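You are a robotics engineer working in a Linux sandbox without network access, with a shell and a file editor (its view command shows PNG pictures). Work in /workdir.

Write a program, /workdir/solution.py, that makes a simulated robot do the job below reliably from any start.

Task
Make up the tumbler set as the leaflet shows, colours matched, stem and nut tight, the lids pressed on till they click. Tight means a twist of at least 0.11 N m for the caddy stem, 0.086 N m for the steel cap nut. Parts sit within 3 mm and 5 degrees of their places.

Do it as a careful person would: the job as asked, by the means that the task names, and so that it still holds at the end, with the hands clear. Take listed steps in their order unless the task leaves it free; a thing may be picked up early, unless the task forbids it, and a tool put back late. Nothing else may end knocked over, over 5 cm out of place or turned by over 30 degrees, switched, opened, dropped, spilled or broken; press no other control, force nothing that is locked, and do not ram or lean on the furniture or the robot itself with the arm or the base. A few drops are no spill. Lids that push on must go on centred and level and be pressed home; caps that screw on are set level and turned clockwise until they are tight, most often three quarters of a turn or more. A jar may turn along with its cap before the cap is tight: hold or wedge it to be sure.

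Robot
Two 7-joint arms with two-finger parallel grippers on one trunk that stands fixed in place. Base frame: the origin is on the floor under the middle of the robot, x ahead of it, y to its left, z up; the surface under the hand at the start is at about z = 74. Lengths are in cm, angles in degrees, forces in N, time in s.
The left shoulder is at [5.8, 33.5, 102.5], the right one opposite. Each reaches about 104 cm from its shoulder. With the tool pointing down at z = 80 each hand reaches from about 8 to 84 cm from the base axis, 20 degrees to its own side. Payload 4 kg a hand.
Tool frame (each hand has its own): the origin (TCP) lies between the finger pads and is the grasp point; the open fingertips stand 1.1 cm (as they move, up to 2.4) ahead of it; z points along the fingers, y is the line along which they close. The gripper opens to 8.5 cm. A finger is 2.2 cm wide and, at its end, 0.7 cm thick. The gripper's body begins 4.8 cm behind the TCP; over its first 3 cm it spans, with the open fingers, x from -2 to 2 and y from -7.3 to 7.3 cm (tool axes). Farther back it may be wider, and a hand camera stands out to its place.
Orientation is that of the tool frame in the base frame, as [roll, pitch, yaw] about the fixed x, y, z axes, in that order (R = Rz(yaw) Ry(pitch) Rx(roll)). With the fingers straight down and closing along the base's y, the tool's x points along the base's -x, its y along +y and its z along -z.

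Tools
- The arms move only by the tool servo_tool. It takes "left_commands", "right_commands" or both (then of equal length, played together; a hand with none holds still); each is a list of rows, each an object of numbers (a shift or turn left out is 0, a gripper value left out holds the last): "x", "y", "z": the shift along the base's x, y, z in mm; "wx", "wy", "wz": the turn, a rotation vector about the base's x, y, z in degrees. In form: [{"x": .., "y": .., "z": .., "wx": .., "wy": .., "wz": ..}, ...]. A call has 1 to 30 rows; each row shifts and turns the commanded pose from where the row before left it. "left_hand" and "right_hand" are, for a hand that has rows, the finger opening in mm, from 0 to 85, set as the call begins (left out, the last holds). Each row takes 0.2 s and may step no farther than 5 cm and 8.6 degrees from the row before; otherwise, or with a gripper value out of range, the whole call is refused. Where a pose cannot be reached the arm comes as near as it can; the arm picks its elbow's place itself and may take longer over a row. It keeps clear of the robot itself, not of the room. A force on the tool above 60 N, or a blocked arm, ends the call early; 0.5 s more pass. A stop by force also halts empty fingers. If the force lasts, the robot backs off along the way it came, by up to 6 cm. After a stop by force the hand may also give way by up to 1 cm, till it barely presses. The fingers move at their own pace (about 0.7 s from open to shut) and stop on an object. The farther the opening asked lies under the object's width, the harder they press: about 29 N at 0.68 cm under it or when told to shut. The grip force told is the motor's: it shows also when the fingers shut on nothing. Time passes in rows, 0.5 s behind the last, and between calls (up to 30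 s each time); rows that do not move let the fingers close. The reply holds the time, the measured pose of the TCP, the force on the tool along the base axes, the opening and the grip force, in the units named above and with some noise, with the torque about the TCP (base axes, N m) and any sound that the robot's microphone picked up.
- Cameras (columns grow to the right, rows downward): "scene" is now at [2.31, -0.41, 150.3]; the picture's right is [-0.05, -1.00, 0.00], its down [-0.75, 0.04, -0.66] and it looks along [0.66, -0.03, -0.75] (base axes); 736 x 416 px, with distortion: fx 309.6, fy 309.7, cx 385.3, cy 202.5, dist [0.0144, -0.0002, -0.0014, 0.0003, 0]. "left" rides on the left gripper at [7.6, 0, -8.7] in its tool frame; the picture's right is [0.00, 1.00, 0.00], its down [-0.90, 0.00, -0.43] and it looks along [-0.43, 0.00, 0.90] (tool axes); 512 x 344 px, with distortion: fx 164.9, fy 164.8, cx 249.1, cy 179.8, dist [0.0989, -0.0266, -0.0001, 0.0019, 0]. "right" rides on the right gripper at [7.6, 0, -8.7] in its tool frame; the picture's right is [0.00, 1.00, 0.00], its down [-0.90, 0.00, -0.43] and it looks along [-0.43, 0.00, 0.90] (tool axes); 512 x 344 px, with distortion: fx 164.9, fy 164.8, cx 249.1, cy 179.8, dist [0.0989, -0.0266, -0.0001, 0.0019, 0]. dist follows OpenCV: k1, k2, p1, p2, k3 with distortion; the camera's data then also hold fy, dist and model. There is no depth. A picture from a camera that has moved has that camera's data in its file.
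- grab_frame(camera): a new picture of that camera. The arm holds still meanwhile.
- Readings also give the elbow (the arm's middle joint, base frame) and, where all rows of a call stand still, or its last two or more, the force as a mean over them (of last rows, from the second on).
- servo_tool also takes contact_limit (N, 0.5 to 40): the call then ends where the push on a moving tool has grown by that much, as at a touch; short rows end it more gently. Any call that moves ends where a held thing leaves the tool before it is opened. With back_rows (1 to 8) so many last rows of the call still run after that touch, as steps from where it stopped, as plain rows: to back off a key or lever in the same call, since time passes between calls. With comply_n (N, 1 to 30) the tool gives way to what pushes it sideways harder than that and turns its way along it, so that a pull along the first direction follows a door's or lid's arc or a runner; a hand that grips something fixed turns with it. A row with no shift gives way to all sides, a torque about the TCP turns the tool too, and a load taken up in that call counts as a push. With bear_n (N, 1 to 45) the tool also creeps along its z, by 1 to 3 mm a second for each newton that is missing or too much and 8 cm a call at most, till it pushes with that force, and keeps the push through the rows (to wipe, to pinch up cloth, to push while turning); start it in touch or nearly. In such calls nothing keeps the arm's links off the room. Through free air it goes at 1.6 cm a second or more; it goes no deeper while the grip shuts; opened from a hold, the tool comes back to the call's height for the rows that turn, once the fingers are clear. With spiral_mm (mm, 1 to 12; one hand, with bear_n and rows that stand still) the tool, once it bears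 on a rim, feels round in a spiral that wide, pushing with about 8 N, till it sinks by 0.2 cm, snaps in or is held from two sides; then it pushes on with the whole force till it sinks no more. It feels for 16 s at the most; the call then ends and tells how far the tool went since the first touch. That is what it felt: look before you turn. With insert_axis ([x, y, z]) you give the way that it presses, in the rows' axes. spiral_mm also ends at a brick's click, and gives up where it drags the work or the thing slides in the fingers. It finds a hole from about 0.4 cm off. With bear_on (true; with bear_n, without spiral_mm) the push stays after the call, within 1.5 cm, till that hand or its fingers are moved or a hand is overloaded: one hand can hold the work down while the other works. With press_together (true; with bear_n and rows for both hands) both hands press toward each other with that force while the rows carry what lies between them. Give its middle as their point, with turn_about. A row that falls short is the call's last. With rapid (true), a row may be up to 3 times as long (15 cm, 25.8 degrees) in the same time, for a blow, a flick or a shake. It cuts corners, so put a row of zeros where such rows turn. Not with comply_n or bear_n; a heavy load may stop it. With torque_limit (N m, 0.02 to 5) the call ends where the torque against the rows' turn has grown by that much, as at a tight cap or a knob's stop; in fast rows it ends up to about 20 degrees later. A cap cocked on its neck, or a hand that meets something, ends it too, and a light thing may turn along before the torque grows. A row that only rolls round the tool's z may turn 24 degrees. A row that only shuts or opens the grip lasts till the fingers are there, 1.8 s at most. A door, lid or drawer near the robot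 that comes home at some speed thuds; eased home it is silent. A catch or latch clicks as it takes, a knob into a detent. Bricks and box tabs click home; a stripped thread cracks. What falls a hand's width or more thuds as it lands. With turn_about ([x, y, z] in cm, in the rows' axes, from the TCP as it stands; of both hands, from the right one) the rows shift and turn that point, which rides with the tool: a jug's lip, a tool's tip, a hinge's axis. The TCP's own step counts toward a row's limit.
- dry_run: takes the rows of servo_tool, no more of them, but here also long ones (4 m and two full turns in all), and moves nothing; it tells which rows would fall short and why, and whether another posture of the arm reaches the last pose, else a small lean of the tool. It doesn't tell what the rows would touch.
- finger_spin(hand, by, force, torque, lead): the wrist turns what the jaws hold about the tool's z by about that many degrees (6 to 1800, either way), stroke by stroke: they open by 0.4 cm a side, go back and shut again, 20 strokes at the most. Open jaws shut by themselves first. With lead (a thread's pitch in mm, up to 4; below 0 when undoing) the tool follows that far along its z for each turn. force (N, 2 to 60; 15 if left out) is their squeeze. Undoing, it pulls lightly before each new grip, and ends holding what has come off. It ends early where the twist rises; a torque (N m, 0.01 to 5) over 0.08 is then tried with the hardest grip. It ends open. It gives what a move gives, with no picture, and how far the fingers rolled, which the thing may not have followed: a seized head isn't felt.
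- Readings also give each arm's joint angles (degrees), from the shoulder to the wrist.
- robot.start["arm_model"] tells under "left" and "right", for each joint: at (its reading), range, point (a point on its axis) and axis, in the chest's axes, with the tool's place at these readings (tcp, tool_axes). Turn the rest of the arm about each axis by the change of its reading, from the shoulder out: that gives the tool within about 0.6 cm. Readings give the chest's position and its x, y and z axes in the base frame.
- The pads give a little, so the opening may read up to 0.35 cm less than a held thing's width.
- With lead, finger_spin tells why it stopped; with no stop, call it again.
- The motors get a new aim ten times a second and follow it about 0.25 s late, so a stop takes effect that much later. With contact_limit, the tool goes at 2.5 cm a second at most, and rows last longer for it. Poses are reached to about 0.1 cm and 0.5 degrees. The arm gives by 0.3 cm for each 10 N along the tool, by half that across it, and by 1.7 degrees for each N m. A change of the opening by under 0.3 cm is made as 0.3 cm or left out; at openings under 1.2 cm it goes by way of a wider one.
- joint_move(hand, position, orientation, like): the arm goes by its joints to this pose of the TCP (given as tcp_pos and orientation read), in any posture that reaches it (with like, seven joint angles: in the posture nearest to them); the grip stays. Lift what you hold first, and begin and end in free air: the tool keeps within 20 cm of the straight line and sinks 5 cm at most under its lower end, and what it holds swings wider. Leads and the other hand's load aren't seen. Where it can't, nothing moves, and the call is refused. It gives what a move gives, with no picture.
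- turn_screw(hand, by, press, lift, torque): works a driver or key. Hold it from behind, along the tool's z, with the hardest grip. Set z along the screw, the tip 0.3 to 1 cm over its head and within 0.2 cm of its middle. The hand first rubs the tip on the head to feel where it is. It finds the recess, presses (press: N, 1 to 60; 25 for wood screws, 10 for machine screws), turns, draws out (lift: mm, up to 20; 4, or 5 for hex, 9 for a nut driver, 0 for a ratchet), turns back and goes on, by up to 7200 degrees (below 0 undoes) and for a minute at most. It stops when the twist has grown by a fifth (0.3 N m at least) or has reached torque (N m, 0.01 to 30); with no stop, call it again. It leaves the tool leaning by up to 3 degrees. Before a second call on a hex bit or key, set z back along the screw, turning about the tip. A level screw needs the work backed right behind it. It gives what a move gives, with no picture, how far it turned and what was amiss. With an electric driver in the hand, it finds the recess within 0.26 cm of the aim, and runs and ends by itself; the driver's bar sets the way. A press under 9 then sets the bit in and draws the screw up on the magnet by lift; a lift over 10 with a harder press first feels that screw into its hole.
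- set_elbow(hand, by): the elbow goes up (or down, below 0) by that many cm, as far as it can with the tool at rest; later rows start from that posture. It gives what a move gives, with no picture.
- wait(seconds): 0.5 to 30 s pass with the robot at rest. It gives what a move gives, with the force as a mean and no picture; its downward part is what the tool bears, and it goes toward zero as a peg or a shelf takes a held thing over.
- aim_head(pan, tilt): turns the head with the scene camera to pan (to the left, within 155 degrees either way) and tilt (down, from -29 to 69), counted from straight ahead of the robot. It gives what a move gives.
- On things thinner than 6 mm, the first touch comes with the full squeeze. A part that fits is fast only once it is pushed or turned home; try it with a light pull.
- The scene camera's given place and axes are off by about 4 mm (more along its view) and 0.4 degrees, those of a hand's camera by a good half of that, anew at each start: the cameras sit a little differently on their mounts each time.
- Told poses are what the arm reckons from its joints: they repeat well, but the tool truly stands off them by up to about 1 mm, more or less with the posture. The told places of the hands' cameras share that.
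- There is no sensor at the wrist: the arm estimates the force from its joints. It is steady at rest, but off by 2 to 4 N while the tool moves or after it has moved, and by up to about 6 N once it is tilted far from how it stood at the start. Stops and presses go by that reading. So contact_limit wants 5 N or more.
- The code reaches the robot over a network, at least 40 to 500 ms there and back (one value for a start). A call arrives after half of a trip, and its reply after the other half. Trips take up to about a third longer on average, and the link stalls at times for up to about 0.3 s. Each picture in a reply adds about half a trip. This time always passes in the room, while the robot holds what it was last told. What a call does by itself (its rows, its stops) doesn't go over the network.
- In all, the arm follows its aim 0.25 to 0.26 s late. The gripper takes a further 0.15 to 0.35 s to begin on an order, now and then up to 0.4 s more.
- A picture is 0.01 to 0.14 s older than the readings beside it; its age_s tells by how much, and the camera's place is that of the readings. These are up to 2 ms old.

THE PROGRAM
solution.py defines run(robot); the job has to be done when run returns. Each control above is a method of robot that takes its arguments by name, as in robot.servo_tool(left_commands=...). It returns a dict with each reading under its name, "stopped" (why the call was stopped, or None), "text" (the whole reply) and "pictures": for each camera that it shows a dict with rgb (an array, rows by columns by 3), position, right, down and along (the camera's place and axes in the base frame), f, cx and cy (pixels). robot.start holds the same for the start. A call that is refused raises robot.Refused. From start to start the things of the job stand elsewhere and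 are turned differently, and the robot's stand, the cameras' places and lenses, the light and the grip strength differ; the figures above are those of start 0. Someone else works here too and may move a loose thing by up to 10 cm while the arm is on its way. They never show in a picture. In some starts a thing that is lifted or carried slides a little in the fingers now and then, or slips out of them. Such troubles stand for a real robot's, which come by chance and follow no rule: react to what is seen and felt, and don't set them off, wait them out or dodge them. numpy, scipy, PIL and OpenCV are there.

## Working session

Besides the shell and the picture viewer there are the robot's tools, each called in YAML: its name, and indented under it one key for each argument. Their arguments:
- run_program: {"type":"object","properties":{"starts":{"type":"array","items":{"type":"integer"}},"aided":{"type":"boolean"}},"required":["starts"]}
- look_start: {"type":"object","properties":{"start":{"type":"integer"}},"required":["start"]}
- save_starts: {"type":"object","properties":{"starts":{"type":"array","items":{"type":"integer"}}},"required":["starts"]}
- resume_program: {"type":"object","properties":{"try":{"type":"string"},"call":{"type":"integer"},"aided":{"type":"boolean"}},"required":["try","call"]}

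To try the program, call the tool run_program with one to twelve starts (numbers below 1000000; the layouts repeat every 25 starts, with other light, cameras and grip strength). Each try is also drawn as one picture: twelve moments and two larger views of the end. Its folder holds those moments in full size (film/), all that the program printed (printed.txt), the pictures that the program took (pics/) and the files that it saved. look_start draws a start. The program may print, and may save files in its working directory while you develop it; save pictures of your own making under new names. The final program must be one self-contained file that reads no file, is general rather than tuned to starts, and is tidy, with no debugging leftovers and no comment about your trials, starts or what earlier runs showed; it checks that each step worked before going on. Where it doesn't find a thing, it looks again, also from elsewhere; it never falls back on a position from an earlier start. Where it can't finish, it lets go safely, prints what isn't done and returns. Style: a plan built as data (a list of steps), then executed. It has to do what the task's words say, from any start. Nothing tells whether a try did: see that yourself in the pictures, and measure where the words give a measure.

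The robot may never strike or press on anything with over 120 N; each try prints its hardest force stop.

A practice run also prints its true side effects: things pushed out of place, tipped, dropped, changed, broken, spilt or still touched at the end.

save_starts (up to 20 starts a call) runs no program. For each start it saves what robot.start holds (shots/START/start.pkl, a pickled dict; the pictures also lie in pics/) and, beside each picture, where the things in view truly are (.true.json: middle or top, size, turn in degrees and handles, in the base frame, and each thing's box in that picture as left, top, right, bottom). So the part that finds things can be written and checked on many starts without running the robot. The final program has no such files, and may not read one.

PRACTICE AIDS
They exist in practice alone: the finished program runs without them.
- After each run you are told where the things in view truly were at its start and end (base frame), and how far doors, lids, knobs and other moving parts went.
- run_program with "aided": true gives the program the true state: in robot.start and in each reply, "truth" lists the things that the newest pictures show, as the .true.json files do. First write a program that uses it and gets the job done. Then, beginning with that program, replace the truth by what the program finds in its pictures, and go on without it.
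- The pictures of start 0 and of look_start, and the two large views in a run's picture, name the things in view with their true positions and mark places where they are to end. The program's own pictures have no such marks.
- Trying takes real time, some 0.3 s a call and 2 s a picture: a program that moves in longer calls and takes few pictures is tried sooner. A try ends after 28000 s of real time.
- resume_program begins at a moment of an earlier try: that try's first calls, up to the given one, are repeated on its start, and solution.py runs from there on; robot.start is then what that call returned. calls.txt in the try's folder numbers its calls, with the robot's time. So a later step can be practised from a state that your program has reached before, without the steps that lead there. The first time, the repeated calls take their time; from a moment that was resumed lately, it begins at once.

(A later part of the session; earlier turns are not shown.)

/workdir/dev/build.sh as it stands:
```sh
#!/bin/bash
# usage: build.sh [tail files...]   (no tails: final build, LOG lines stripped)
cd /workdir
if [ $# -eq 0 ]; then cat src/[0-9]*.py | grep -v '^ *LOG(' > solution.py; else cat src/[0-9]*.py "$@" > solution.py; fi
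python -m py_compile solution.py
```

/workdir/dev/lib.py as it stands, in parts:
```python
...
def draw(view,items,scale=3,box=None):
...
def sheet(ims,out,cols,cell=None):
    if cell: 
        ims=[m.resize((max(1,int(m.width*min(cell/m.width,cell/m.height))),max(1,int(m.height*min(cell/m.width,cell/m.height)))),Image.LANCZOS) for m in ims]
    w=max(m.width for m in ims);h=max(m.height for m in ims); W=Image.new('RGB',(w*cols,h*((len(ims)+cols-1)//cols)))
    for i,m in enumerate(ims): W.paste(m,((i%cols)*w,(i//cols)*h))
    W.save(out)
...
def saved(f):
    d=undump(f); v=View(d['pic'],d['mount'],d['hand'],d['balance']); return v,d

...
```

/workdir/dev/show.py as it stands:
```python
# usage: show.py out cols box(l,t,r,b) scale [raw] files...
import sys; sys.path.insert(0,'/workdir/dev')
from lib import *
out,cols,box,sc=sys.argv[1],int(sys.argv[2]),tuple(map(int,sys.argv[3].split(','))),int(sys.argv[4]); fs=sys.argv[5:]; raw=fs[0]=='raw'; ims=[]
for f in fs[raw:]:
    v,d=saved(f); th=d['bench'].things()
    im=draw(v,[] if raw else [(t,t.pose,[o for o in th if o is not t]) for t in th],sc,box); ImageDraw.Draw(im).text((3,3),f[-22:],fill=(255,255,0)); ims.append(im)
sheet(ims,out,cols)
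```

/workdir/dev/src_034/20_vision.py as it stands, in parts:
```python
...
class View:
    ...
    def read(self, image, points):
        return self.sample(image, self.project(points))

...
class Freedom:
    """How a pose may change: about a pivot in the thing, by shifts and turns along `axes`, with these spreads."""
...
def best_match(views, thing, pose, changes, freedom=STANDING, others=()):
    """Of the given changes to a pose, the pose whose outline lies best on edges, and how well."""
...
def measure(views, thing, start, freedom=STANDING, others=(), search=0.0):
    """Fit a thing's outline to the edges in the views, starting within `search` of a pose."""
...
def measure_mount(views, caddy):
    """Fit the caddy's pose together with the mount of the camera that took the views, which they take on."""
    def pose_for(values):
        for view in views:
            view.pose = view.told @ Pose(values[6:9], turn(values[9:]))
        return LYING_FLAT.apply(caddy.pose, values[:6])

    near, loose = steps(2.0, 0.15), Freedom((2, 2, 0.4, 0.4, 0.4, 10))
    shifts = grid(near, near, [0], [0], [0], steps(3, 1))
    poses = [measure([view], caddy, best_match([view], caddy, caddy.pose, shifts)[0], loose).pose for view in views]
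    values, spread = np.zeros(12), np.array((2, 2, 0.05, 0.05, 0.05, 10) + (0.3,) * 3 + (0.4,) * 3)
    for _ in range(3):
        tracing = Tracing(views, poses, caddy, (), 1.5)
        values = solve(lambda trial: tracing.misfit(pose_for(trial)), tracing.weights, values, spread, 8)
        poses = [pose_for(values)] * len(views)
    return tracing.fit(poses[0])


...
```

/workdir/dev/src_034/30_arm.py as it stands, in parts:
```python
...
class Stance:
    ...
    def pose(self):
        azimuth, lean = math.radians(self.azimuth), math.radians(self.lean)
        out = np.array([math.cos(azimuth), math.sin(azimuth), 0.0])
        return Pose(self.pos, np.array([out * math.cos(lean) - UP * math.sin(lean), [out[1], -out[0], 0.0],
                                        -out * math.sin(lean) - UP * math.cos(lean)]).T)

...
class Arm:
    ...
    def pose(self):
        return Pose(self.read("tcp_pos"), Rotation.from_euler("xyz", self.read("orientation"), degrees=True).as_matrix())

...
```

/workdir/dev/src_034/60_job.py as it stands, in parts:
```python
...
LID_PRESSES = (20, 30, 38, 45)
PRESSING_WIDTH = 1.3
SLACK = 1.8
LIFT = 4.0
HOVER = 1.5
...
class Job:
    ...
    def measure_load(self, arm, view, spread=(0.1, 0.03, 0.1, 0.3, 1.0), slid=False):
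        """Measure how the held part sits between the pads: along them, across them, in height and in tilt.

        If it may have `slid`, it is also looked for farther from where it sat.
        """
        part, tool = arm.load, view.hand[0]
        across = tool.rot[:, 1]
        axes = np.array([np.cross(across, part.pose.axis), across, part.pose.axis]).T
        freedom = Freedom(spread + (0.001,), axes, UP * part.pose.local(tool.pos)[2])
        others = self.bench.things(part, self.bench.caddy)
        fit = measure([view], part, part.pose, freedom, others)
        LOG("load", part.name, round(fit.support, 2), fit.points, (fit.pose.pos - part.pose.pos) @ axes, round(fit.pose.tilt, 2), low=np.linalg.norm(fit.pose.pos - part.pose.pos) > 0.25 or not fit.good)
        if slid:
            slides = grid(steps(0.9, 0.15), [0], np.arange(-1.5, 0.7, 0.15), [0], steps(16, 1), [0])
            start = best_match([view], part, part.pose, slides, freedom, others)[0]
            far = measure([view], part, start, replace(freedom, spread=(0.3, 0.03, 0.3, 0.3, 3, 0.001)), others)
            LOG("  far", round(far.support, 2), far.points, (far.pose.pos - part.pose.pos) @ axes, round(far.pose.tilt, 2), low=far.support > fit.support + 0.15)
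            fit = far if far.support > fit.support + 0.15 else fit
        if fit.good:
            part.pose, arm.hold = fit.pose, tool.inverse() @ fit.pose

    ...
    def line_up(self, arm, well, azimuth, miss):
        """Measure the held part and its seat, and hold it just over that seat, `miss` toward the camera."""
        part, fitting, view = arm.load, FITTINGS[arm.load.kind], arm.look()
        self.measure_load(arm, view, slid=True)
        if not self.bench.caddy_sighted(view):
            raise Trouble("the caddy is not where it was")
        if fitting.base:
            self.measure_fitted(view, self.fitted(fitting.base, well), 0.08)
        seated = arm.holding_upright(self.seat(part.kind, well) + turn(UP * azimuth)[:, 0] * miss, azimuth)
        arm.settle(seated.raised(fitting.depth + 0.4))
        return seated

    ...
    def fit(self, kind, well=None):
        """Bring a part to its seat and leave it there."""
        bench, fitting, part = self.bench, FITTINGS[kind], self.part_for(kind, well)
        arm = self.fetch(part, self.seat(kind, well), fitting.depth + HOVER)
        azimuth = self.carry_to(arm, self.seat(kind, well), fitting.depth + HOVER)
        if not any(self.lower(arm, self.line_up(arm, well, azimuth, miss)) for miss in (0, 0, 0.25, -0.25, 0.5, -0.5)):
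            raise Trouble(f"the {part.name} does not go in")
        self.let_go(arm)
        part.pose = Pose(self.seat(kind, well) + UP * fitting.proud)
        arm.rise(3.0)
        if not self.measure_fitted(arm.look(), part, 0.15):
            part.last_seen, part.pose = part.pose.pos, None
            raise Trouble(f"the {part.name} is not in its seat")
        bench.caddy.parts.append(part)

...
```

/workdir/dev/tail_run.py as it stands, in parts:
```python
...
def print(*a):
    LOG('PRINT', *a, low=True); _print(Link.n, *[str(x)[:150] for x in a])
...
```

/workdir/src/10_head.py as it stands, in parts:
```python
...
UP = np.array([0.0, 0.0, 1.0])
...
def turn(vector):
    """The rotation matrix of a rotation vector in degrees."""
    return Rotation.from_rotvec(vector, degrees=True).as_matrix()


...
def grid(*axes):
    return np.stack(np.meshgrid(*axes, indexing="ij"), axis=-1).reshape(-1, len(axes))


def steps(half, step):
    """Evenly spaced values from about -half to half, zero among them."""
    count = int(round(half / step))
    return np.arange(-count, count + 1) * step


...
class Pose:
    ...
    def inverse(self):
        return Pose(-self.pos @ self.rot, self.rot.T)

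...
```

```bash
cd /workdir && python - <<'E'
p='src/60_job.py'; s=open(p).read()
s=s.replace("fit = far if far.support > fit.support + 0.15 else fit","fit = far if fit.support < min(far.support - 0.15, 0.6) else fit")
s=s.replace("for miss in (0, 0, 0.25, -0.25, 0.5, -0.5)):","for miss in MISSES):")
s=s.replace("turn(UP * azimuth)[:, 0] * miss, azimuth)","turn(UP * azimuth)[:, :2] @ miss, azimuth)")
s=s.replace("hold it just over that seat, `miss` toward the camera.","hold it just over that seat, off by `miss`.")
s=s.replace("PRESSING_WIDTH = 1.3\n","PRESSING_WIDTH = 1.3\nMISSES = ((0, 0), (0, 0), (-0.15, 0), (0.15, 0), (0, 0.15), (0, -0.15), (-0.33, 0), (0.33, 0))  # along and across the pads\n")
open(p,'w').write(s)
E
bash dev/build.sh dev/tail_run.py; cat > dev/brief.sh <<'E'
#!/bin/bash
# usage: brief.sh RUN  -> noteworthy lines of each start
for d in /workdir/runs/$1_start*; do echo "== ${d##*/}"; grep '^!' $d/log.txt | grep -vE 'press .* True|stroke .* grip|fitted (nut|.* lid) .* 0\.[5-9][0-9]* [0-9]+$|caddy [0-9]+ .* 0\.6[0-9]* [0-9]+$|is made up' | cut -c3-${2:-170} | head -${3:-25}; done
E
chmod +x dev/brief.sh
```

```text
(no output)
```

run_program:
  starts: [0,3,5,6,7,8]

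```text
start 0: the program ran to its end; ended at 1515 s after 919 calls; force stops 0; side effects: none; picture: runs/035_start0/film.png
truly, at the start (base frame, cm): tumbler caddy middle [67.6, 5.0, 75.6], turned -90.0 degrees; teal silicone boot middle [63.1, 39.1, 75.9], turned -176.0 degrees; teal tumbler middle [68.4, 30.5, 79.3], turned -90.0 degrees; steel straw middle [75.7, -10.1, 81.7], turned -91.0 degrees; orange silicone boot middle [54.1, 40.9, 75.9], turned -92.0 degrees; orange tumbler middle [83.3, 30.9, 78.7], turned 76.0 degrees; steel straw middle [75.5, -15.3, 81.7], turned -91.0 degrees; green silicone boot middle [60.9, 27.5, 75.9], turned -90.0 degrees; green tumbler middle [69.7, 41.8, 79.3], turned 96.0 degrees; steel straw middle [75.4, -20.5, 81.7], turned -91.0 degrees; purple silicone boot middle [53.4, 27.5, 75.9], turned -90.0 degrees; purple tumbler middle [75.7, 34.3, 79.3], turned 117.0 degrees; steel straw middle [75.3, -25.7, 81.7], turned -91.0 degrees; round caddy grip middle [60.5, -21.1, 75.5], turned 66.0 degrees; teal tumbler lid middle [54.0, -30.5, 75.4], turned 95.0 degrees; orange tumbler lid middle [66.1, -10.3, 75.4], turned 28.0 degrees
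truly, at the end (base frame, cm): tumbler caddy middle [58.0, 5.2, 75.6], turned -90.0 degrees; teal silicone boot middle [53.6, 9.7, 76.5], turned 145.0 degrees; teal tumbler middle [53.6, 9.7, 80.3], turned -130.0 degrees; steel straw middle [62.6, 9.6, 83.2], turned -171.0 degrees; orange silicone boot middle [53.5, 0.8, 76.5], turned -91.0 degrees; orange tumbler middle [53.5, 0.8, 80.3], turned 45.0 degrees; steel straw middle [62.5, 0.9, 83.2], turned -61.0 degrees; green silicone boot middle [62.5, 0.8, 76.5], turned -79.0 degrees; green tumbler middle [62.5, 0.8, 80.3], turned 76.0 degrees; steel straw middle [53.4, 0.9, 83.2], turned -52.0 degrees; purple silicone boot middle [62.5, 9.6, 76.5], turned -77.0 degrees; purple tumbler middle [62.5, 9.6, 80.3], turned -84.0 degrees; steel straw middle [53.6, 9.7, 83.2], turned -50.0 degrees; round caddy grip middle [58.0, 5.2, 92.0], turned 59.0 degrees; teal tumbler lid middle [53.6, 9.7, 85.3], turned -176.0 degrees; orange tumbler lid middle [53.5, 0.8, 85.3], turned -63.0 degrees
919 The tumbler set is made up.

start 3: the program ran to its end; ended at 1204 s after 698 calls; force stops 0; side effects: none; picture: runs/035_start3/film.png
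truly, at the start (base frame, cm): tumbler caddy middle [67.1, -0.7, 75.6], turned -87.0 degrees; teal silicone boot middle [69.9, 32.3, 75.9], turned -175.0 degrees; teal tumbler middle [68.4, 25.5, 79.3], turned -90.0 degrees; steel straw middle [76.0, -17.1, 81.7], turned -94.0 degrees; orange silicone boot middle [53.4, 33.5, 75.9], turned -90.0 degrees; orange tumbler middle [76.1, 25.5, 79.3], turned -90.0 degrees; steel straw middle [75.6, -22.2, 81.7], turned -94.0 degrees; green silicone boot middle [60.9, 22.5, 75.9], turned -90.0 degrees; green tumbler middle [58.6, 40.8, 79.3], turned 34.0 degrees; steel straw middle [75.3, -27.4, 81.7], turned -94.0 degrees; purple silicone boot middle [54.4, 26.0, 75.9], turned -98.0 degrees; purple tumbler middle [76.9, 35.3, 79.3], turned -47.0 degrees; steel straw middle [74.9, -32.6, 81.7], turned -94.0 degrees; round caddy grip middle [70.6, -20.5, 75.5], turned 131.0 degrees; teal tumbler lid middle [69.2, -31.0, 75.4], turned -155.0 degrees; orange tumbler lid middle [61.7, -15.0, 75.4], turned -22.0 degrees
truly, at the end (base frame, cm): tumbler caddy middle [58.1, -0.8, 75.6], turned -87.0 degrees; teal silicone boot middle [53.5, 3.5, 76.5], turned 157.0 degrees; teal tumbler middle [68.4, 25.5, 79.3], turned -90.0 degrees; steel straw middle [76.0, -17.1, 81.7], turned -94.0 degrees; orange silicone boot middle [53.9, -5.4, 76.5], turned -72.0 degrees; orange tumbler middle [76.1, 25.5, 79.3], turned -90.0 degrees; steel straw middle [75.6, -22.2, 81.7], turned -94.0 degrees; green silicone boot middle [62.8, -5.0, 76.5], turned 32.0 degrees; green tumbler middle [57.0, 31.0, 76.7], turned -8.0 degrees; steel straw middle [75.3, -27.4, 81.7], turned -94.0 degrees; purple silicone boot middle [62.4, 3.8, 76.5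], turned -6.0 degrees; purple tumbler middle [62.4, 3.8, 80.3], turned -97.0 degrees; steel straw middle [74.9, -32.6, 81.7], turned -94.0 degrees; round caddy grip middle [58.1, -0.8, 92.0], turned 149.0 degrees; teal tumbler lid middle [69.2, -31.0, 75.4], turned -155.0 degrees; orange tumbler lid middle [61.7, -15.0, 75.4], turned -22.0 degrees
492 put the far right boot in: the green boot slipped out of the fingers
504 put the far right boot in: the green boot is not where it was
661 put the far right tumbler in: the green tumbler slipped out of the fingers
670 put the far right tumbler in: the green tumbler is not to be found
680 put the far right tumbler in: the green tumbler is not to be found
689 put the far right tumbler in: the green tumbler is not to be found
698 put the far right tumbler in: the green tumbler is not to be found
698 Not done: put the far right tumbler in; put the near right tumbler in; put the near left tumbler in; put the far left lid in; press the far left lid till it cli

start 5: the program ran to its end; ended at 1539 s after 876 calls; force stops 0; side effects: none; picture: runs/035_start5/film.png
truly, at the start (base frame, cm): tumbler caddy middle [66.3, -1.7, 75.6], turned -95.0 degrees; teal silicone boot middle [60.9, 33.5, 75.9], turned -90.0 degrees; teal tumbler middle [68.4, 25.5, 79.3], turned -90.0 degrees; steel straw middle [75.1, -18.0, 81.7], turned -90.0 degrees; orange silicone boot middle [54.9, 40.3, 75.9], turned -77.0 degrees; orange tumbler middle [76.1, 25.5, 79.3], turned -90.0 degrees; steel straw middle [75.1, -23.2, 81.7], turned -90.0 degrees; green silicone boot middle [60.9, 22.5, 75.9], turned -90.0 degrees; green tumbler middle [69.0, 38.5, 79.3], turned -167.0 degrees; steel straw middle [75.1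, -28.4, 81.7], turned -90.0 degrees; purple silicone boot middle [52.7, 17.8, 75.9], turned 105.0 degrees; purple tumbler middle [76.1, 36.5, 79.3], turned -90.0 degrees; steel straw middle [75.1, -33.6, 81.7], turned -90.0 degrees; round caddy grip middle [66.1, -46.2, 74.9], turned 120.0 degrees; teal tumbler lid middle [69.1, -20.8, 75.4], turned -58.0 degrees; orange tumbler lid middle [62.1, -19.5, 75.4], turned -90.0 degrees
truly, at the end (base frame, cm): tumbler caddy middle [58.1, -1.8, 75.6], turned -95.0 degrees; teal silicone boot middle [54.1, 3.0, 76.5], turned -120.0 degrees; teal tumbler middle [54.1, 3.1, 80.3], turned -130.0 degrees; steel straw middle [62.9, 2.3, 83.2], turned -21.0 degrees; orange silicone boot middle [53.3, -5.8, 76.5], turned -97.0 degrees; orange tumbler middle [53.4, -5.7, 80.3], turned -100.0 degrees; steel straw middle [62.2, -6.6, 83.2], turned -60.0 degrees; green silicone boot middle [62.1, -6.6, 76.5], turned -69.0 degrees; green tumbler middle [62.2, -6.6, 80.3], turned 153.0 degrees; steel straw middle [53.3, -5.7, 83.2], turned -41.0 degrees; purple silicone boot middle [62.9, 2.2, 76.5], turned 117.0 degrees; purple tumbler middle [62.9, 2.3, 80.3], turned -150.0 degrees; steel straw middle [54.1, 3.1, 83.2], turned -51.0 degrees; round caddy grip middle [58.0, -1.8, 92.0], turned 161.0 degrees; teal tumbler lid middle [54.1, 3.1, 85.3], turned -38.0 degrees; orange tumbler lid middle [53.4, -5.7, 85.3], turned -20.0 degrees
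876 The tumbler set is made up.

start 6: the program ran to its end; ended at 1499 s after 930 calls; force stops 0; side effects: none; picture: runs/035_start6/film.png
truly, at the start (base frame, cm): tumbler caddy middle [66.1, -2.2, 75.6], turned -96.0 degrees; teal silicone boot middle [54.8, 39.7, 75.9], turned 55.0 degrees; teal tumbler middle [68.4, 25.5, 79.3], turned -90.0 degrees; steel straw middle [75.0, -19.5, 81.7], turned -89.0 degrees; orange silicone boot middle [53.4, 33.5, 75.9], turned -90.0 degrees; orange tumbler middle [74.8, 25.7, 79.3], turned -7.0 degrees; steel straw middle [75.1, -24.7, 81.7], turned -89.0 degrees; green silicone boot middle [60.9, 22.5, 75.9], turned -90.0 degrees; green tumbler middle [68.4, 36.5, 79.3], turned -90.0 degrees; steel straw middle [75.2, -29.9, 81.7], turned -89.0 degrees; purple silicone boot middle [53.4, 22.5, 75.9], turned -90.0 degrees; purple tumbler middle [76.1, 36.5, 79.3], turned -90.0 degrees; steel straw middle [75.3, -35.1, 81.7], turned -89.0 degrees; round caddy grip middle [62.8, -39.2, 75.5], turned -89.0 degrees; teal tumbler lid middle [69.3, -26.1, 75.4], turned -71.0 degrees; orange tumbler lid middle [68.5, -18.5, 75.4], turned 88.0 degrees
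truly, at the end (base frame, cm): tumbler caddy middle [58.2, -2.4, 75.6], turned -97.0 degrees; teal silicone boot middle [54.3, 2.5, 76.5], turned -2.0 degrees; teal tumbler middle [54.3, 2.5, 80.3], turned -118.0 degrees; steel straw middle [63.1, 1.6, 83.2], turned -19.0 degrees; orange silicone boot middle [53.3, -6.2, 76.5], turned 107.0 degrees; orange tumbler middle [53.3, -6.1, 80.3], turned -6.0 degrees; steel straw middle [62.2, -7.2, 83.2], turned -68.0 degrees; green silicone boot middle [62.1, -7.2, 76.5], turned -90.0 degrees; green tumbler middle [62.1, -7.2, 80.3], turned -140.0 degrees; steel straw middle [53.3, -6.2, 83.2], turned -39.0 degrees; purple silicone boot middle [63.1, 1.5, 76.5], turned -70.0 degrees; purple tumbler middle [63.2, 1.6, 80.3], turned 130.0 degrees; steel straw middle [54.3, 2.5, 83.2], turned -49.0 degrees; round caddy grip middle [58.1, -2.4, 92.0], turned -59.0 degrees; teal tumbler lid middle [54.3, 2.5, 85.3], turned -61.0 degrees; orange tumbler lid middle [53.3, -6.1, 85.3], turned 117.0 degrees
47 find the kit and draw the caddy near: the caddy's rings are not where they were seen
693 put the near left tumbler in: the teal tumbler slipped out of the fingers
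930 The tumbler set is made up.

start 7: the program ran to its end; ended at 310 s after 177 calls; force stops 0; side effects: none; picture: runs/035_start7/film.png
truly, at the start (base frame, cm): tumbler caddy middle [65.2, -11.9, 75.6], turned -92.0 degrees; teal silicone boot middle [60.6, 27.2, 75.9], turned -98.0 degrees; teal tumbler middle [68.4, 15.5, 79.3], turned -90.0 degrees; steel straw middle [76.4, -26.8, 81.7], turned -91.0 degrees; orange silicone boot middle [53.1, 27.1, 75.9], turned 90.0 degrees; orange tumbler middle [76.1, 15.5, 79.3], turned -90.0 degrees; steel straw middle [76.3, -32.0, 81.7], turned -91.0 degrees; green silicone boot middle [60.9, 12.5, 75.9], turned -90.0 degrees; green tumbler middle [58.6, 19.7, 79.3], turned -88.0 degrees; steel straw middle [76.2, -37.2, 81.7], turned -91.0 degrees; purple silicone boot middle [53.4, 12.5, 75.9], turned -90.0 degrees; purple tumbler middle [76.0, 25.1, 79.3], turned 134.0 degrees; steel straw middle [76.1, -42.4, 81.7], turned -91.0 degrees; round caddy grip middle [67.1, -55.7, 74.9], turned 163.0 degrees; teal tumbler lid middle [66.2, -39.8, 75.4], turned -48.0 degrees; orange tumbler lid middle [65.5, -28.2, 75.4], turned 40.0 degrees
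truly, at the end (base frame, cm): tumbler caddy middle [58.1, -11.8, 75.6], turned -92.0 degrees; teal silicone boot middle [60.6, 27.2, 75.9], turned -98.0 degrees; teal tumbler middle [68.4, 15.5, 79.3], turned -90.0 degrees; steel straw middle [76.4, -26.8, 81.7], turned -91.0 degrees; orange silicone boot middle [53.1, 27.1, 75.9], turned 90.0 degrees; orange tumbler middle [76.1, 15.5, 79.3], turned -90.0 degrees; steel straw middle [76.3, -32.0, 81.7], turned -91.0 degrees; green silicone boot middle [60.9, 12.5, 75.9], turned -90.0 degrees; green tumbler middle [58.6, 19.7, 79.3], turned -88.0 degrees; steel straw middle [76.2, -37.2, 81.7], turned -91.0 degrees; purple silicone boot middle [53.4, 12.5, 75.9], turned -90.0 degrees; purple tumbler middle [76.0, 25.1, 79.3], turned 134.0 degrees; steel straw middle [76.1, -42.4, 81.7], turned -91.0 degrees; round caddy grip middle [67.1, -55.7, 74.9], turned 163.0 degrees; teal tumbler lid middle [66.2, -39.8, 75.4], turned -48.0 degrees; orange tumbler lid middle [65.5, -28.2, 75.4], turned 40.0 degrees
45 find the kit and draw the caddy near: the caddy's rings are not where they were seen
78 find the kit and draw the caddy near: the caddy's rings are not where they were seen
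111 find the kit and draw the caddy near: the caddy's rings are not where they were seen
144 find the kit and draw the caddy near: the caddy's rings are not where they were seen
177 find the kit and draw the caddy near: the caddy's rings are not where they were seen
177 Not done: find the kit and draw the caddy near; set the stem on its stud; screw the stem tight; slide the grip on; set the cap nut on; screw the cap nut tight;

start 8: the program ran to its end; ended at 1478 s after 906 calls; force stops 0; side effects: none; picture: runs/035_start8/film.png
truly, at the start (base frame, cm): tumbler caddy middle [64.1, -6.8, 75.6], turned -103.0 degrees; teal silicone boot middle [60.8, 33.7, 75.9], turned -54.0 degrees; teal tumbler middle [68.4, 20.5, 79.3], turned -90.0 degrees; steel straw middle [75.1, -23.0, 81.7], turned -90.0 degrees; orange silicone boot middle [55.8, 24.5, 75.9], turned -157.0 degrees; orange tumbler middle [82.2, 20.6, 78.7], turned 140.0 degrees; steel straw middle [75.1, -28.2, 81.7], turned -90.0 degrees; green silicone boot middle [60.9, 17.5, 75.9], turned -90.0 degrees; green tumbler middle [68.8, 33.3, 79.3], turned -94.0 degrees; steel straw middle [75.1, -33.4, 81.7], turned -90.0 degrees; purple silicone boot middle [53.4, 17.5, 75.9], turned -90.0 degrees; purple tumbler middle [76.1, 31.5, 79.3], turned -90.0 degrees; steel straw middle [75.1, -38.6, 81.7], turned -90.0 degrees; round caddy grip middle [61.1, -33.4, 75.5], turned 11.0 degrees; teal tumbler lid middle [68.2, -33.5, 75.4], turned -17.0 degrees; orange tumbler lid middle [71.0, -24.7, 75.4], turned 89.0 degrees
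truly, at the end (base frame, cm): tumbler caddy middle [57.9, -6.6, 75.6], turned -103.0 degrees; teal silicone boot middle [54.5, -1.3, 76.5], turned -104.0 degrees; teal tumbler middle [54.5, -1.3, 80.3], turned -120.0 degrees; steel straw middle [63.1, -3.2, 83.2], turned -21.0 degrees; orange silicone boot middle [52.6, -9.9, 76.5], turned -145.0 degrees; orange tumbler middle [52.6, -10.0, 80.3], turned 160.0 degrees; steel straw middle [61.4, -11.9, 83.2], turned -68.0 degrees; green silicone boot middle [61.3, -11.8, 76.5], turned -100.0 degrees; green tumbler middle [61.4, -11.9, 80.3], turned -144.0 degrees; steel straw middle [52.6, -10.0, 83.2], turned -40.0 degrees; purple silicone boot middle [63.2, -3.2, 76.5], turned -58.0 degrees; purple tumbler middle [63.2, -3.2, 80.3], turned 176.0 degrees; steel straw middle [54.5, -1.2, 83.2], turned -50.0 degrees; round caddy grip middle [57.9, -6.6, 92.0], turned 3.0 degrees; teal tumbler lid middle [54.5, -1.3, 85.3], turned -14.0 degrees; orange tumbler lid middle [52.6, -10.0, 85.3], turned 118.0 degrees
561 put the far left tumbler in: the purple tumbler slipped out of the fingers
572 put the far left tumbler in: the purple tumbler is not where it was
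906 The tumbler set is made up.
```

```bash
cd /workdir; dev/brief.sh 035 190
```

```text
== 035_start0
231 351 hand over nut [52.   17.09 74.  ]
260 412 sight nut [-0.65  0.57  0.  ]
265 419 load nut 0.41 29 [-0.04 -0.   -0.  ] 0.15
269 427 load nut 0.39 28 [ 0.03 -0.    0.03] 0.3
269 427   far 0.85 27 [-0.51  0.01  0.09] 1.44
489 743 lower purple boot 0.55
495 751 lower purple boot 0.69
535 821     . set_e l {'by': -6.157179692796035} [54.09, 38.65, 84.49] F [-0.4, 1.8, -0.7] w 8.51 0.0 left hand out of reach, approached as far as the arm can: row 1
587 910 fitted purple boot [-0.05 -0.05 -0.02] 0.1 0.42 60
632 990 load orange tumbler 0.88 88 [-0.25  0.04  0.  ] 1.04
662 1035 hand over purple lid [ 54.  -18.8  74.6]
702 1115 lower purple lid 0.41
708 1123 lower purple lid 0.42
== 035_start3
465 744 lower purple boot 0.8
470 752 lower purple boot 0.69
492 801     . servo r  [69.27, 10.94, 85.93] F [-0.5, 0.8, 0.4] w 0.57 1.8 heard: thud|stopped in row 10 (right hand): the held thing left the tool; the commanded pose is now the measured 
492 801 PRINT put the far right boot in: the green boot slipped out of the fingers
504 835 PRINT put the far right boot in: the green boot is not where it was
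515 862 sight green boot [0.6 0.6 0. ]
522 873 load green boot 0.24 130 [0.03 0.   0.  ] 0.09
527 889 load green boot 0.24 128 [-0.03 -0.01 -0.01] 0.4
527 889   far 0.44 103 [0.33 0.03 0.37] 15.02
531 897 lower green boot 0.53
533 898 load green boot 0.24 128 [-0.03 -0.01 -0.02] 0.23
533 898   far 0.39 104 [0.35 0.02 0.35] 16.12
537 906 lower green boot 0.59
539 907 load green boot 0.2 126 [ 0.02 -0.01 -0.02] 0.38
539 907   far 0.4 106 [0.34 0.01 0.35] 17.08
543 915 lower green boot 0.42
570 965 hand over teal boot [54.   19.23 74.6 ]
580 986 load teal boot 0.0 0 [0. 0. 0.] 0.18
631 1084 lower purple tumbler 1.16
633 1086 fitted purple boot [ 0.01 -0.12  0.02] 0.4 0.49 59
637 1094 lower purple tumbler 1.43
646 1106 hand over green tumbler [54.   19.36 74.6 ]
661 1137     . servo l  [56.25, 30.06, 85.99] F [0.9, 2.4, 1.9] w 1.1 1.9 stopped in row 5 (left hand): the held thing left the tool; the commanded pose is now the measured one
661 1137 PRINT put the far right tumbler in: the green tumbler slipped out of the fingers
670 1152 PRINT put the far right tumbler in: the green tumbler is not to be found
== 035_start5
576 964 hand over green tumbler [54.   18.24 74.6 ]
== 035_start6
47 79 PRINT find the kit and draw the caddy near: the caddy's rings are not where they were seen
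612 942 hand over green tumbler [54.   19.66 74.6 ]
693 1090     . servo l  [64.2, 17.84, 88.45] F [0.7, 4.7, -0.9] w 2.11 1.6 stopped in row 4 (left hand): the held thing left the tool; the commanded pose is now the measured one
693 1090 PRINT put the near left tumbler in: the teal tumbler slipped out of the fingers
== 035_start7
45 79 PRINT find the kit and draw the caddy near: the caddy's rings are not where they were seen
78 137 PRINT find the kit and draw the caddy near: the caddy's rings are not where they were seen
111 194 PRINT find the kit and draw the caddy near: the caddy's rings are not where they were seen
144 252 PRINT find the kit and draw the caddy near: the caddy's rings are not where they were seen
177 310 PRINT find the kit and draw the caddy near: the caddy's rings are not where they were seen
177 310 PRINT Not done: find the kit and draw the caddy near; set the stem on its stud; screw the stem tight; slide the grip on; set the cap nut on; screw the cap nut tight; put the far le
== 035_start8
242 358 sight nut [ 0.6  -0.48  0.  ]
470 686 lower purple boot 0.6
475 692 lower purple boot 0.56
561 859     . servo l  [71.48, 13.49, 92.99] F [-0.5, -1.3, 1.0] w 0.0 24.6 heard: thud|stopped in row 12 (left hand): the held thing left the tool; the commanded pose is now the measured 
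561 859 PRINT put the far left tumbler in: the purple tumbler slipped out of the fingers
572 881 PRINT put the far left tumbler in: the purple tumbler is not where it was
598 925 hand over green tumbler [54.   13.47 74.6 ]
638 1004 lower green tumbler 1.63
643 1011 lower green tumbler 1.67
```

```bash
cd /workdir && cat > dev/lg.sh <<'E'
#!/bin/bash
# usage: lg.sh RUN_startK first last [width]
awk -v a=$2 -v b=$3 '{n=($1=="!")?$2:$1} n>=a && n<=b' /workdir/runs/$1/log.txt | sed 's/     \. / /; s/  */ /g' | cut -c1-${4:-150}
E
chmod +x dev/lg.sh; dev/lg.sh 035_start3 485 492; echo; dev/lg.sh 035_start3 655 661; echo; dev/lg.sh 035_start6 688 693;  echo; dev/lg.sh 035_start8 555 561; grep -h calibrate runs/035_start*/log.txt | cut -c1-70
```

```text
 485 788 sight green boot [-0.09 -0. 0. ]
 486 789 servo r {'right_hand': 68.0} [60.92, 21.89, 82.12] F [-0.1, 2.2, 0.0] w 6.84 0.1 
 487 791 servo r {'contact_limit': 10} [60.75, 21.91, 78.68] F [-0.1, 1.0, -0.1] w 6.84 0.1 
 488 793 servo r [60.8, 21.94, 78.17] F [-1.4, 1.7, 0.5] w 6.84 0.1 
 489 795 servo r {'right_hand': 0.0} [60.74, 21.9, 78.29] F [0.0, 2.3, 3.2] w 3.46 28.5 
 489 795 grip green boot right [ 60.82 21.89 78.15 -100. 24. ] 3.46 28.5
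 490 795 load green boot 0.54 130 [ 0.08 -0.03 -0. ] 0.14
 491 798 servo r [60.77, 21.88, 82.24] F [0.2, 1.9, -0.7] w 3.46 28.5 
 491 798 route right [[61, 22, 82, -100, 24], [64, 16, 90, -93, 24], [70, 10, 85, -106, 24], [69, -1, 90, -82, 12], [68, -4, 83, -91, 24], [63, -6, 81
! 492 801 servo r [69.27, 10.94, 85.93] F [-0.5, 0.8, 0.4] w 0.57 1.8 heard: thud|stopped in row 10 (right hand): the held thing left the tool; the co
! 492 801 PRINT put the far right boot in: the green boot slipped out of the fingers
 492 801 route right [[69, 11, 86, -104, 24], [71, 2, 91, -100, 24], [65, -7, 94, -59, 0], [63, -27, 100, 165, 12]]

 655 1127 servo l [58.66, 40.97, 83.31] F [1.9, 1.3, 1.4] w 6.04 0.1 
 656 1128 servo l [58.64, 40.81, 83.33] F [0.4, -0.8, 1.5] w 6.04 0.1 
 657 1130 servo l [58.64, 40.82, 83.33] F [0.2, -0.7, 1.6] w 6.04 0.0 
 658 1132 servo l {'left_hand': 0.0} [58.63, 40.84, 83.33] F [0.1, 0.4, 0.1] w 4.1 29.3 
 658 1132 grip green tumbler left [ 58.67 40.87 83.31 -160. 0. ] 4.1 29.3
 659 1132 load green tumbler 0.97 89 [ 0.03 0. -0. ] 0.12
 660 1135 servo l [58.75, 40.96, 87.3] F [0.5, -0.8, -0.8] w 4.1 29.4 
 660 1135 route left [[59, 41, 87, -160, 0], [54, 19, 85, -190, 0]]
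! 661 1137 servo l [56.25, 30.06, 85.99] F [0.9, 2.4, 1.9] w 1.1 1.9 stopped in row 5 (left hand): the held thing left the tool; the commanded pose is
! 661 1137 PRINT put the far right tumbler in: the green tumbler slipped out of the fingers
 661 1137 route left [[56, 30, 86, -175, 0], [58, 29, 93, -179, 5], [63, 29, 100, -165, 12]]

 688 1082 servo l [68.15, 25.44, 83.48] F [2.6, 0.5, 1.8] w 6.0 0.0 
 689 1084 servo l [68.06, 25.54, 83.59] F [1.4, 1.2, 1.3] w 6.0 0.0 
 690 1086 servo l {'left_hand': 0.0} [68.06, 25.52, 83.6] F [2.3, 0.2, 0.6] w 4.2 38.6 
 690 1086 grip teal tumbler left [ 68.09 25.48 83.54 -180. 18. ] 4.2 38.6
 691 1086 load teal tumbler 0.75 93 [ 0.14 -0.01 -0. ] 0.03
 692 1088 servo l [68.1, 25.46, 87.58] F [1.0, -1.6, -2.7] w 4.15 37.3 
 692 1088 route left [[68, 25, 88, -180, 18], [63, 15, 89, -196, 18], [54, 3, 88, -210, 18]]
! 693 1090 servo l [64.2, 17.84, 88.45] F [0.7, 4.7, -0.9] w 2.11 1.6 stopped in row 4 (left hand): the held thing left the tool; the commanded pose i
! 693 1090 PRINT put the near left tumbler in: the teal tumbler slipped out of the fingers
 693 1090 route left [[64, 18, 88, 169, 18], [63, 29, 100, 195, 12]]

 555 848 servo l {'left_hand': 60.0} [75.82, 31.74, 87.57] F [-1.3, -2.5, 1.8] w 6.03 0.0 
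 556 850 servo l {'contact_limit': 10} [75.84, 31.73, 84.05] F [-1.1, -0.8, 1.4] w 6.03 0.1 
 557 852 servo l [75.88, 31.73, 83.53] F [0.1, -0.1, 2.2] w 6.03 0.1 
 558 853 servo l {'left_hand': 0.0} [75.88, 31.68, 83.56] F [0.2, 0.5, 0.4] w 4.16 30.6 
 558 853 grip purple tumbler left [ 75.87 31.71 83.54 130. 18. ] 4.16 30.6
 559 853 load purple tumbler 0.64 91 [0.1 0.02 0. ] 0.06
 560 856 servo l [75.89, 31.71, 87.6] F [-2.5, -0.2, 1.5] w 4.16 30.1 
 560 856 route left [[76, 32, 88, 130, 18], [77, 25, 96, 126, 18], [63, -3, 88, 70, 18]]
! 561 859 servo l [71.48, 13.49, 92.99] F [-0.5, -1.3, 1.0] w 0.0 24.6 heard: thud|stopped in row 12 (left hand): the held thing left the tool; the co
! 561 859 PRINT put the far left tumbler in: the purple tumbler slipped out of the fingers
  18 30 calibrate right [ 0.71 -0.72  0.01] 1.0
  47 81 calibrate left [ 0.11 -0.   -0.02] 0.99
  17 31 calibrate right [-0.07  0.57  0.02] 1.0
  45 83 calibrate left [ 0.08  0.1  -0.04] 1.0
  17 29 calibrate right [-0.72 -0.42 -0.02] 1.0
  46 84 calibrate left [ 0.06  0.05 -0.03] 1.0
  18 30 calibrate right [ 1.06  0.45 -0.03] 1.0
  47 79 calibrate left [-0.25  0.46 -0.01] 0.46
  63 106 calibrate right [ 1.1   0.45 -0.01] 1.0
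  92 154 calibrate left [-0.07  0.   -0.03] 1.0
  17 29 calibrate right [-1.27 -0.18 -0.05] 0.99
  45 79 calibrate left [ 0.14 -0.1   0.02] 0.46
  61 107 calibrate right [-1.49 -0.19 -0.09] 1.0
  78 137 calibrate left [-0.   -0.05  0.04] 0.49
  94 165 calibrate right [-1.48 -0.18 -0.04] 1.0
  111 194 calibrate left [ 0.19 -0.02 -0.02] 0.43
  127 223 calibrate right [-1.5  -0.18 -0.04] 1.0
  144 252 calibrate left [ 0.17 -0.03 -0.02] 0.42
  160 280 calibrate right [-1.48 -0.18 -0.05] 0.99
  177 310 calibrate left [ 0.1  -0.12 -0.04] 0.44
  18 30 calibrate right [ 0.26 -0.2  -0.  ] 1.0
  47 79 calibrate left [-0.12  0.02 -0.01] 1.0
```

```bash
cd /workdir && export OMP_NUM_THREADS=1 && cat > dev/t_cal.py <<'E'
import sys; sys.path.insert(0,'/workdir/dev')
from lib import *
ims=[]
for run,last in (('035_start7',45),('035_start6',47)):
    fs=[f for f in sorted(glob.glob(f'runs/{run}/v*.pkl')) if int(f[-7:-4])<=last][-4:]
    vs=[saved(f) for f in fs]
    caddy=vs[0][1]['bench'].caddy; views=[v for v,_ in vs]; t=time.time()
    fit=measure_mount(views,caddy); m=views[0].told.inverse()@views[0].pose
    print(fit.support,fit.pose.pos-caddy.pose.pos,m.pos,Rotation.from_matrix(m.rot).as_rotvec(degrees=True),time.time()-t)
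    ims+=[draw(v,[(caddy,fit.pose,[])],2,(60,0,450,260)) for v in views]
sheet(ims,'/tmp/a.png',4,cell=420)
E
python dev/t_cal.py
```

```text
0.4603174603174603 [ 0.14 -0.1   0.02] [ 0.12  0.05 -0.15] [0.38 0.43 0.26] 0.624950647354126
0.46437994722955145 [-0.25  0.46 -0.01] [ 0.38 -0.09 -0.19] [0.25 0.31 0.2 ] 0.543032169342041
```

View /tmp/a.png

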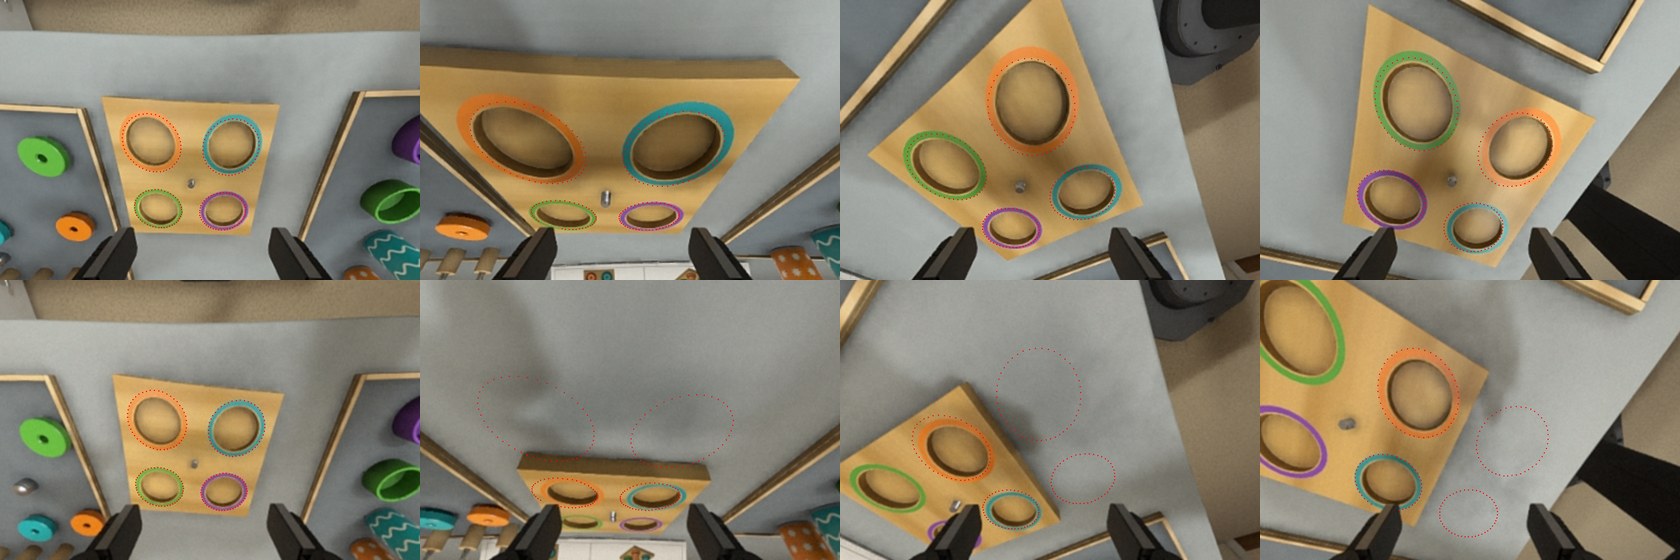

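```bash
cd /workdir && export OMP_NUM_THREADS=1 && cat > dev/t_cal2.py <<'E'
import sys; sys.path.insert(0,'/workdir/dev')
from lib import *
run,last='035_start7',45
fs=[f for f in sorted(glob.glob(f'runs/{run}/v*.pkl')) if int(f[-7:-4])<=last][-4:]
vs=[saved(f) for f in fs]; caddy=vs[0][1]['bench'].caddy; views=[v for v,_ in vs]
near, loose = steps(2.0, 0.15), Freedom((2, 2, 0.4, 0.4, 0.4, 10))
shifts = grid(near, near, [0], [0], [0], steps(3, 1)); ims=[]
for view in views:
    st,sc=best_match([view], caddy, caddy.pose, shifts); f=measure([view],caddy,st,loose)
    print(st.pos-caddy.pose.pos,sc,f.pose.pos-caddy.pose.pos,f.pose.tilt,f.support)
    ims.append(draw(view,[(caddy,f.pose,[])],2,(60,0,450,260)))
sheet(ims,'/tmp/a.png',2)
print({k:v for k,v in vs[0][1]['pic'].items() if k!='rgb'})
E
python dev/t_cal2.py
```

```text
[ 0.15 -0.15  0.  ] 0.5324205620576231 [ 0.   -0.24  0.25] 0.3798648811950987 0.6614583333333334
[ 0.3  -0.45  0.  ] 0.5189681783753882 [ 0.39 -0.48 -0.12] 0.3332683347718916 0.45161290322580644
[0.45 0.   0.  ] 0.4952358852889737 [ 0.5   0.03 -0.11] 0.5039577890419025 0.4270833333333333
[0.3  0.15 0.  ] 0.46644253419937176 [ 0.33  0.16 -0.11] 0.1487453947177043 0.37433155080213903
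{'position': array([ 48.27, -10.41,  96.24]), 'right': array([-0.,  1., -0.]), 'down': array([0.86, 0.  , 0.51]), 'along': array([ 0.51, -0.  , -0.86]), 'f': 164.9, 'cx': 249.1, 'cy': 179.8, 'fy': 164.8, 'dist': array([ 0.1 , -0.03, -0.  ,  0.  ,  0.  ]), 'model': 'radial', 'age_s': 0.017}
```

```bash
cd /workdir && export OMP_NUM_THREADS=1 && python - <<'E'
p='src/20_vision.py'; s=open(p).read()
s=s.replace('''    near, loose = steps(2.0, 0.15), Freedom((2, 2, 0.4, 0.4, 0.4, 10))
    shifts = grid(near, near, [0], [0], [0], steps(3, 1))
    poses = [measure([view], caddy, best_match([view], caddy, caddy.pose, shifts)[0], loose).pose for view in views]
''','''    def pose_in(view):
        pose = caddy.pose
        for shift, step, lift, swing in ((2.4, 0.2, steps(0.9, 0.3), [0]), (0.4, 0.1, steps(0.4, 0.2), steps(3, 1))):
            near = steps(shift, step)
            pose = best_match([view], caddy, pose, grid(near, near, lift, [0], [0], swing))[0]
        return measure([view], caddy, pose, Freedom((2, 2, 0.5, 0.5, 0.5, 10))).pose

    poses = [pose_in(view) for view in views]
''')
open(p,'w').write(s)
E
cat > dev/t_cal.py <<'E'
import sys,re; sys.path.insert(0,'/workdir/dev')
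from lib import *
rnd=np.random.default_rng(1)
for run in sorted(glob.glob('runs/03[45]_start*')):
  out=[]
  for last in [int(m) for m in re.findall(r'(\d+) \d+ calibrate',open(run+'/log.txt').read())][:2]:
    fs=[f for f in sorted(glob.glob(f'{run}/v*.pkl')) if int(f[-7:-4])<=last][-4:]
    for k in range(4):
        vs=[saved(f) for f in fs]; caddy=vs[0][1]['bench'].caddy; views=[v for v,_ in vs]
        err=Pose(rnd.normal(size=3)*.25*(k>0),turn(rnd.normal(size=3)*.25*(k>0)))
        for v in views: v.told=v.pose=v.told@err
        fit=measure_mount(views,caddy); m=views[0].told.inverse()@views[0].pose
        out.append(f'{fit.support:.2f}'+(str(m.pos) if k==0 else ''))
  print(run[5:],*out)
E
time python dev/t_cal.py
```

```text
034_start1 0.32[-0.24 -0.88 -0.71] 0.33 0.33 0.33 1.00[ 0.04 -0.04 -0.15] 1.00 1.00 1.00
034_start2 1.00[-0.19  0.21  0.01] 1.00 1.00 1.00 0.99[-0.27  0.14  0.3 ] 0.99 0.99 0.99
035_start0 1.00[-0.04  0.29  0.05] 1.00 1.00 1.00 0.99[-0.01 -0.02 -0.76] 0.99 0.99 0.99
035_start3 1.00[ 0.14 -0.06  0.37] 1.00 1.00 1.00 1.00[0.06 0.02 0.07] 1.00 1.00 1.00
035_start5 1.00[ 0.14  0.08 -0.39] 1.00 1.00 1.00 1.00[-0.01  0.17  0.36] 1.00 1.00 1.00
035_start6 1.00[-0.12  0.43  0.12] 1.00 1.00 1.00 0.47[ 0.37 -0.09 -0.19] 0.46 0.46 0.46
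035_start7 0.99[-0.04  0.08  0.11] 0.99 0.99 0.99 1.00[ 0.08 -0.15  0.57] 1.00 1.00 1.00
035_start8 1.00[-0.1  -0.19  0.  ] 1.00 0.47 1.00 1.00[-0.07  0.03  0.15] 1.00 1.00 1.00
real	0m51.694s
user	0m49.070s
sys	0m4.571s
```

```bash
cd /workdir && export OMP_NUM_THREADS=1 && sed -i 's/(0.3,) \* 3 + (0.4,) \* 3)/(0.3, 0.3, 0.5) + (0.4,) * 3)/; s/steps(0.9, 0.3), \[0\])/steps(1.2, 0.3), [0])/' src/20_vision.py && ls runs/035_start3/v{49,50,51,52,54,66}*.pkl | sed 's/.*\///' | tr '\n' ' '; python dev/show.py /tmp/a.png 3 0,0,512,344 1 raw runs/035_start3/v{504,515,522,543,546,665}.pkl 2>&1 | tail -1
```

```text
v490.pkl v497.pkl v504.pkl v510.pkl v515.pkl v522.pkl v527.pkl v546.pkl v664.pkl v668.pkl FileNotFoundError: [Errno 2] No such file or directory: 'runs/035_start3/v543.pkl'
```

```bash
cd /workdir && export OMP_NUM_THREADS=1 && python dev/show.py /tmp/a.png 3 0,0,512,344 1 raw runs/035_start3/v{504,510,515,522,546,664}.pkl 2>&1 | tail -1
```

```text
(no output)
```

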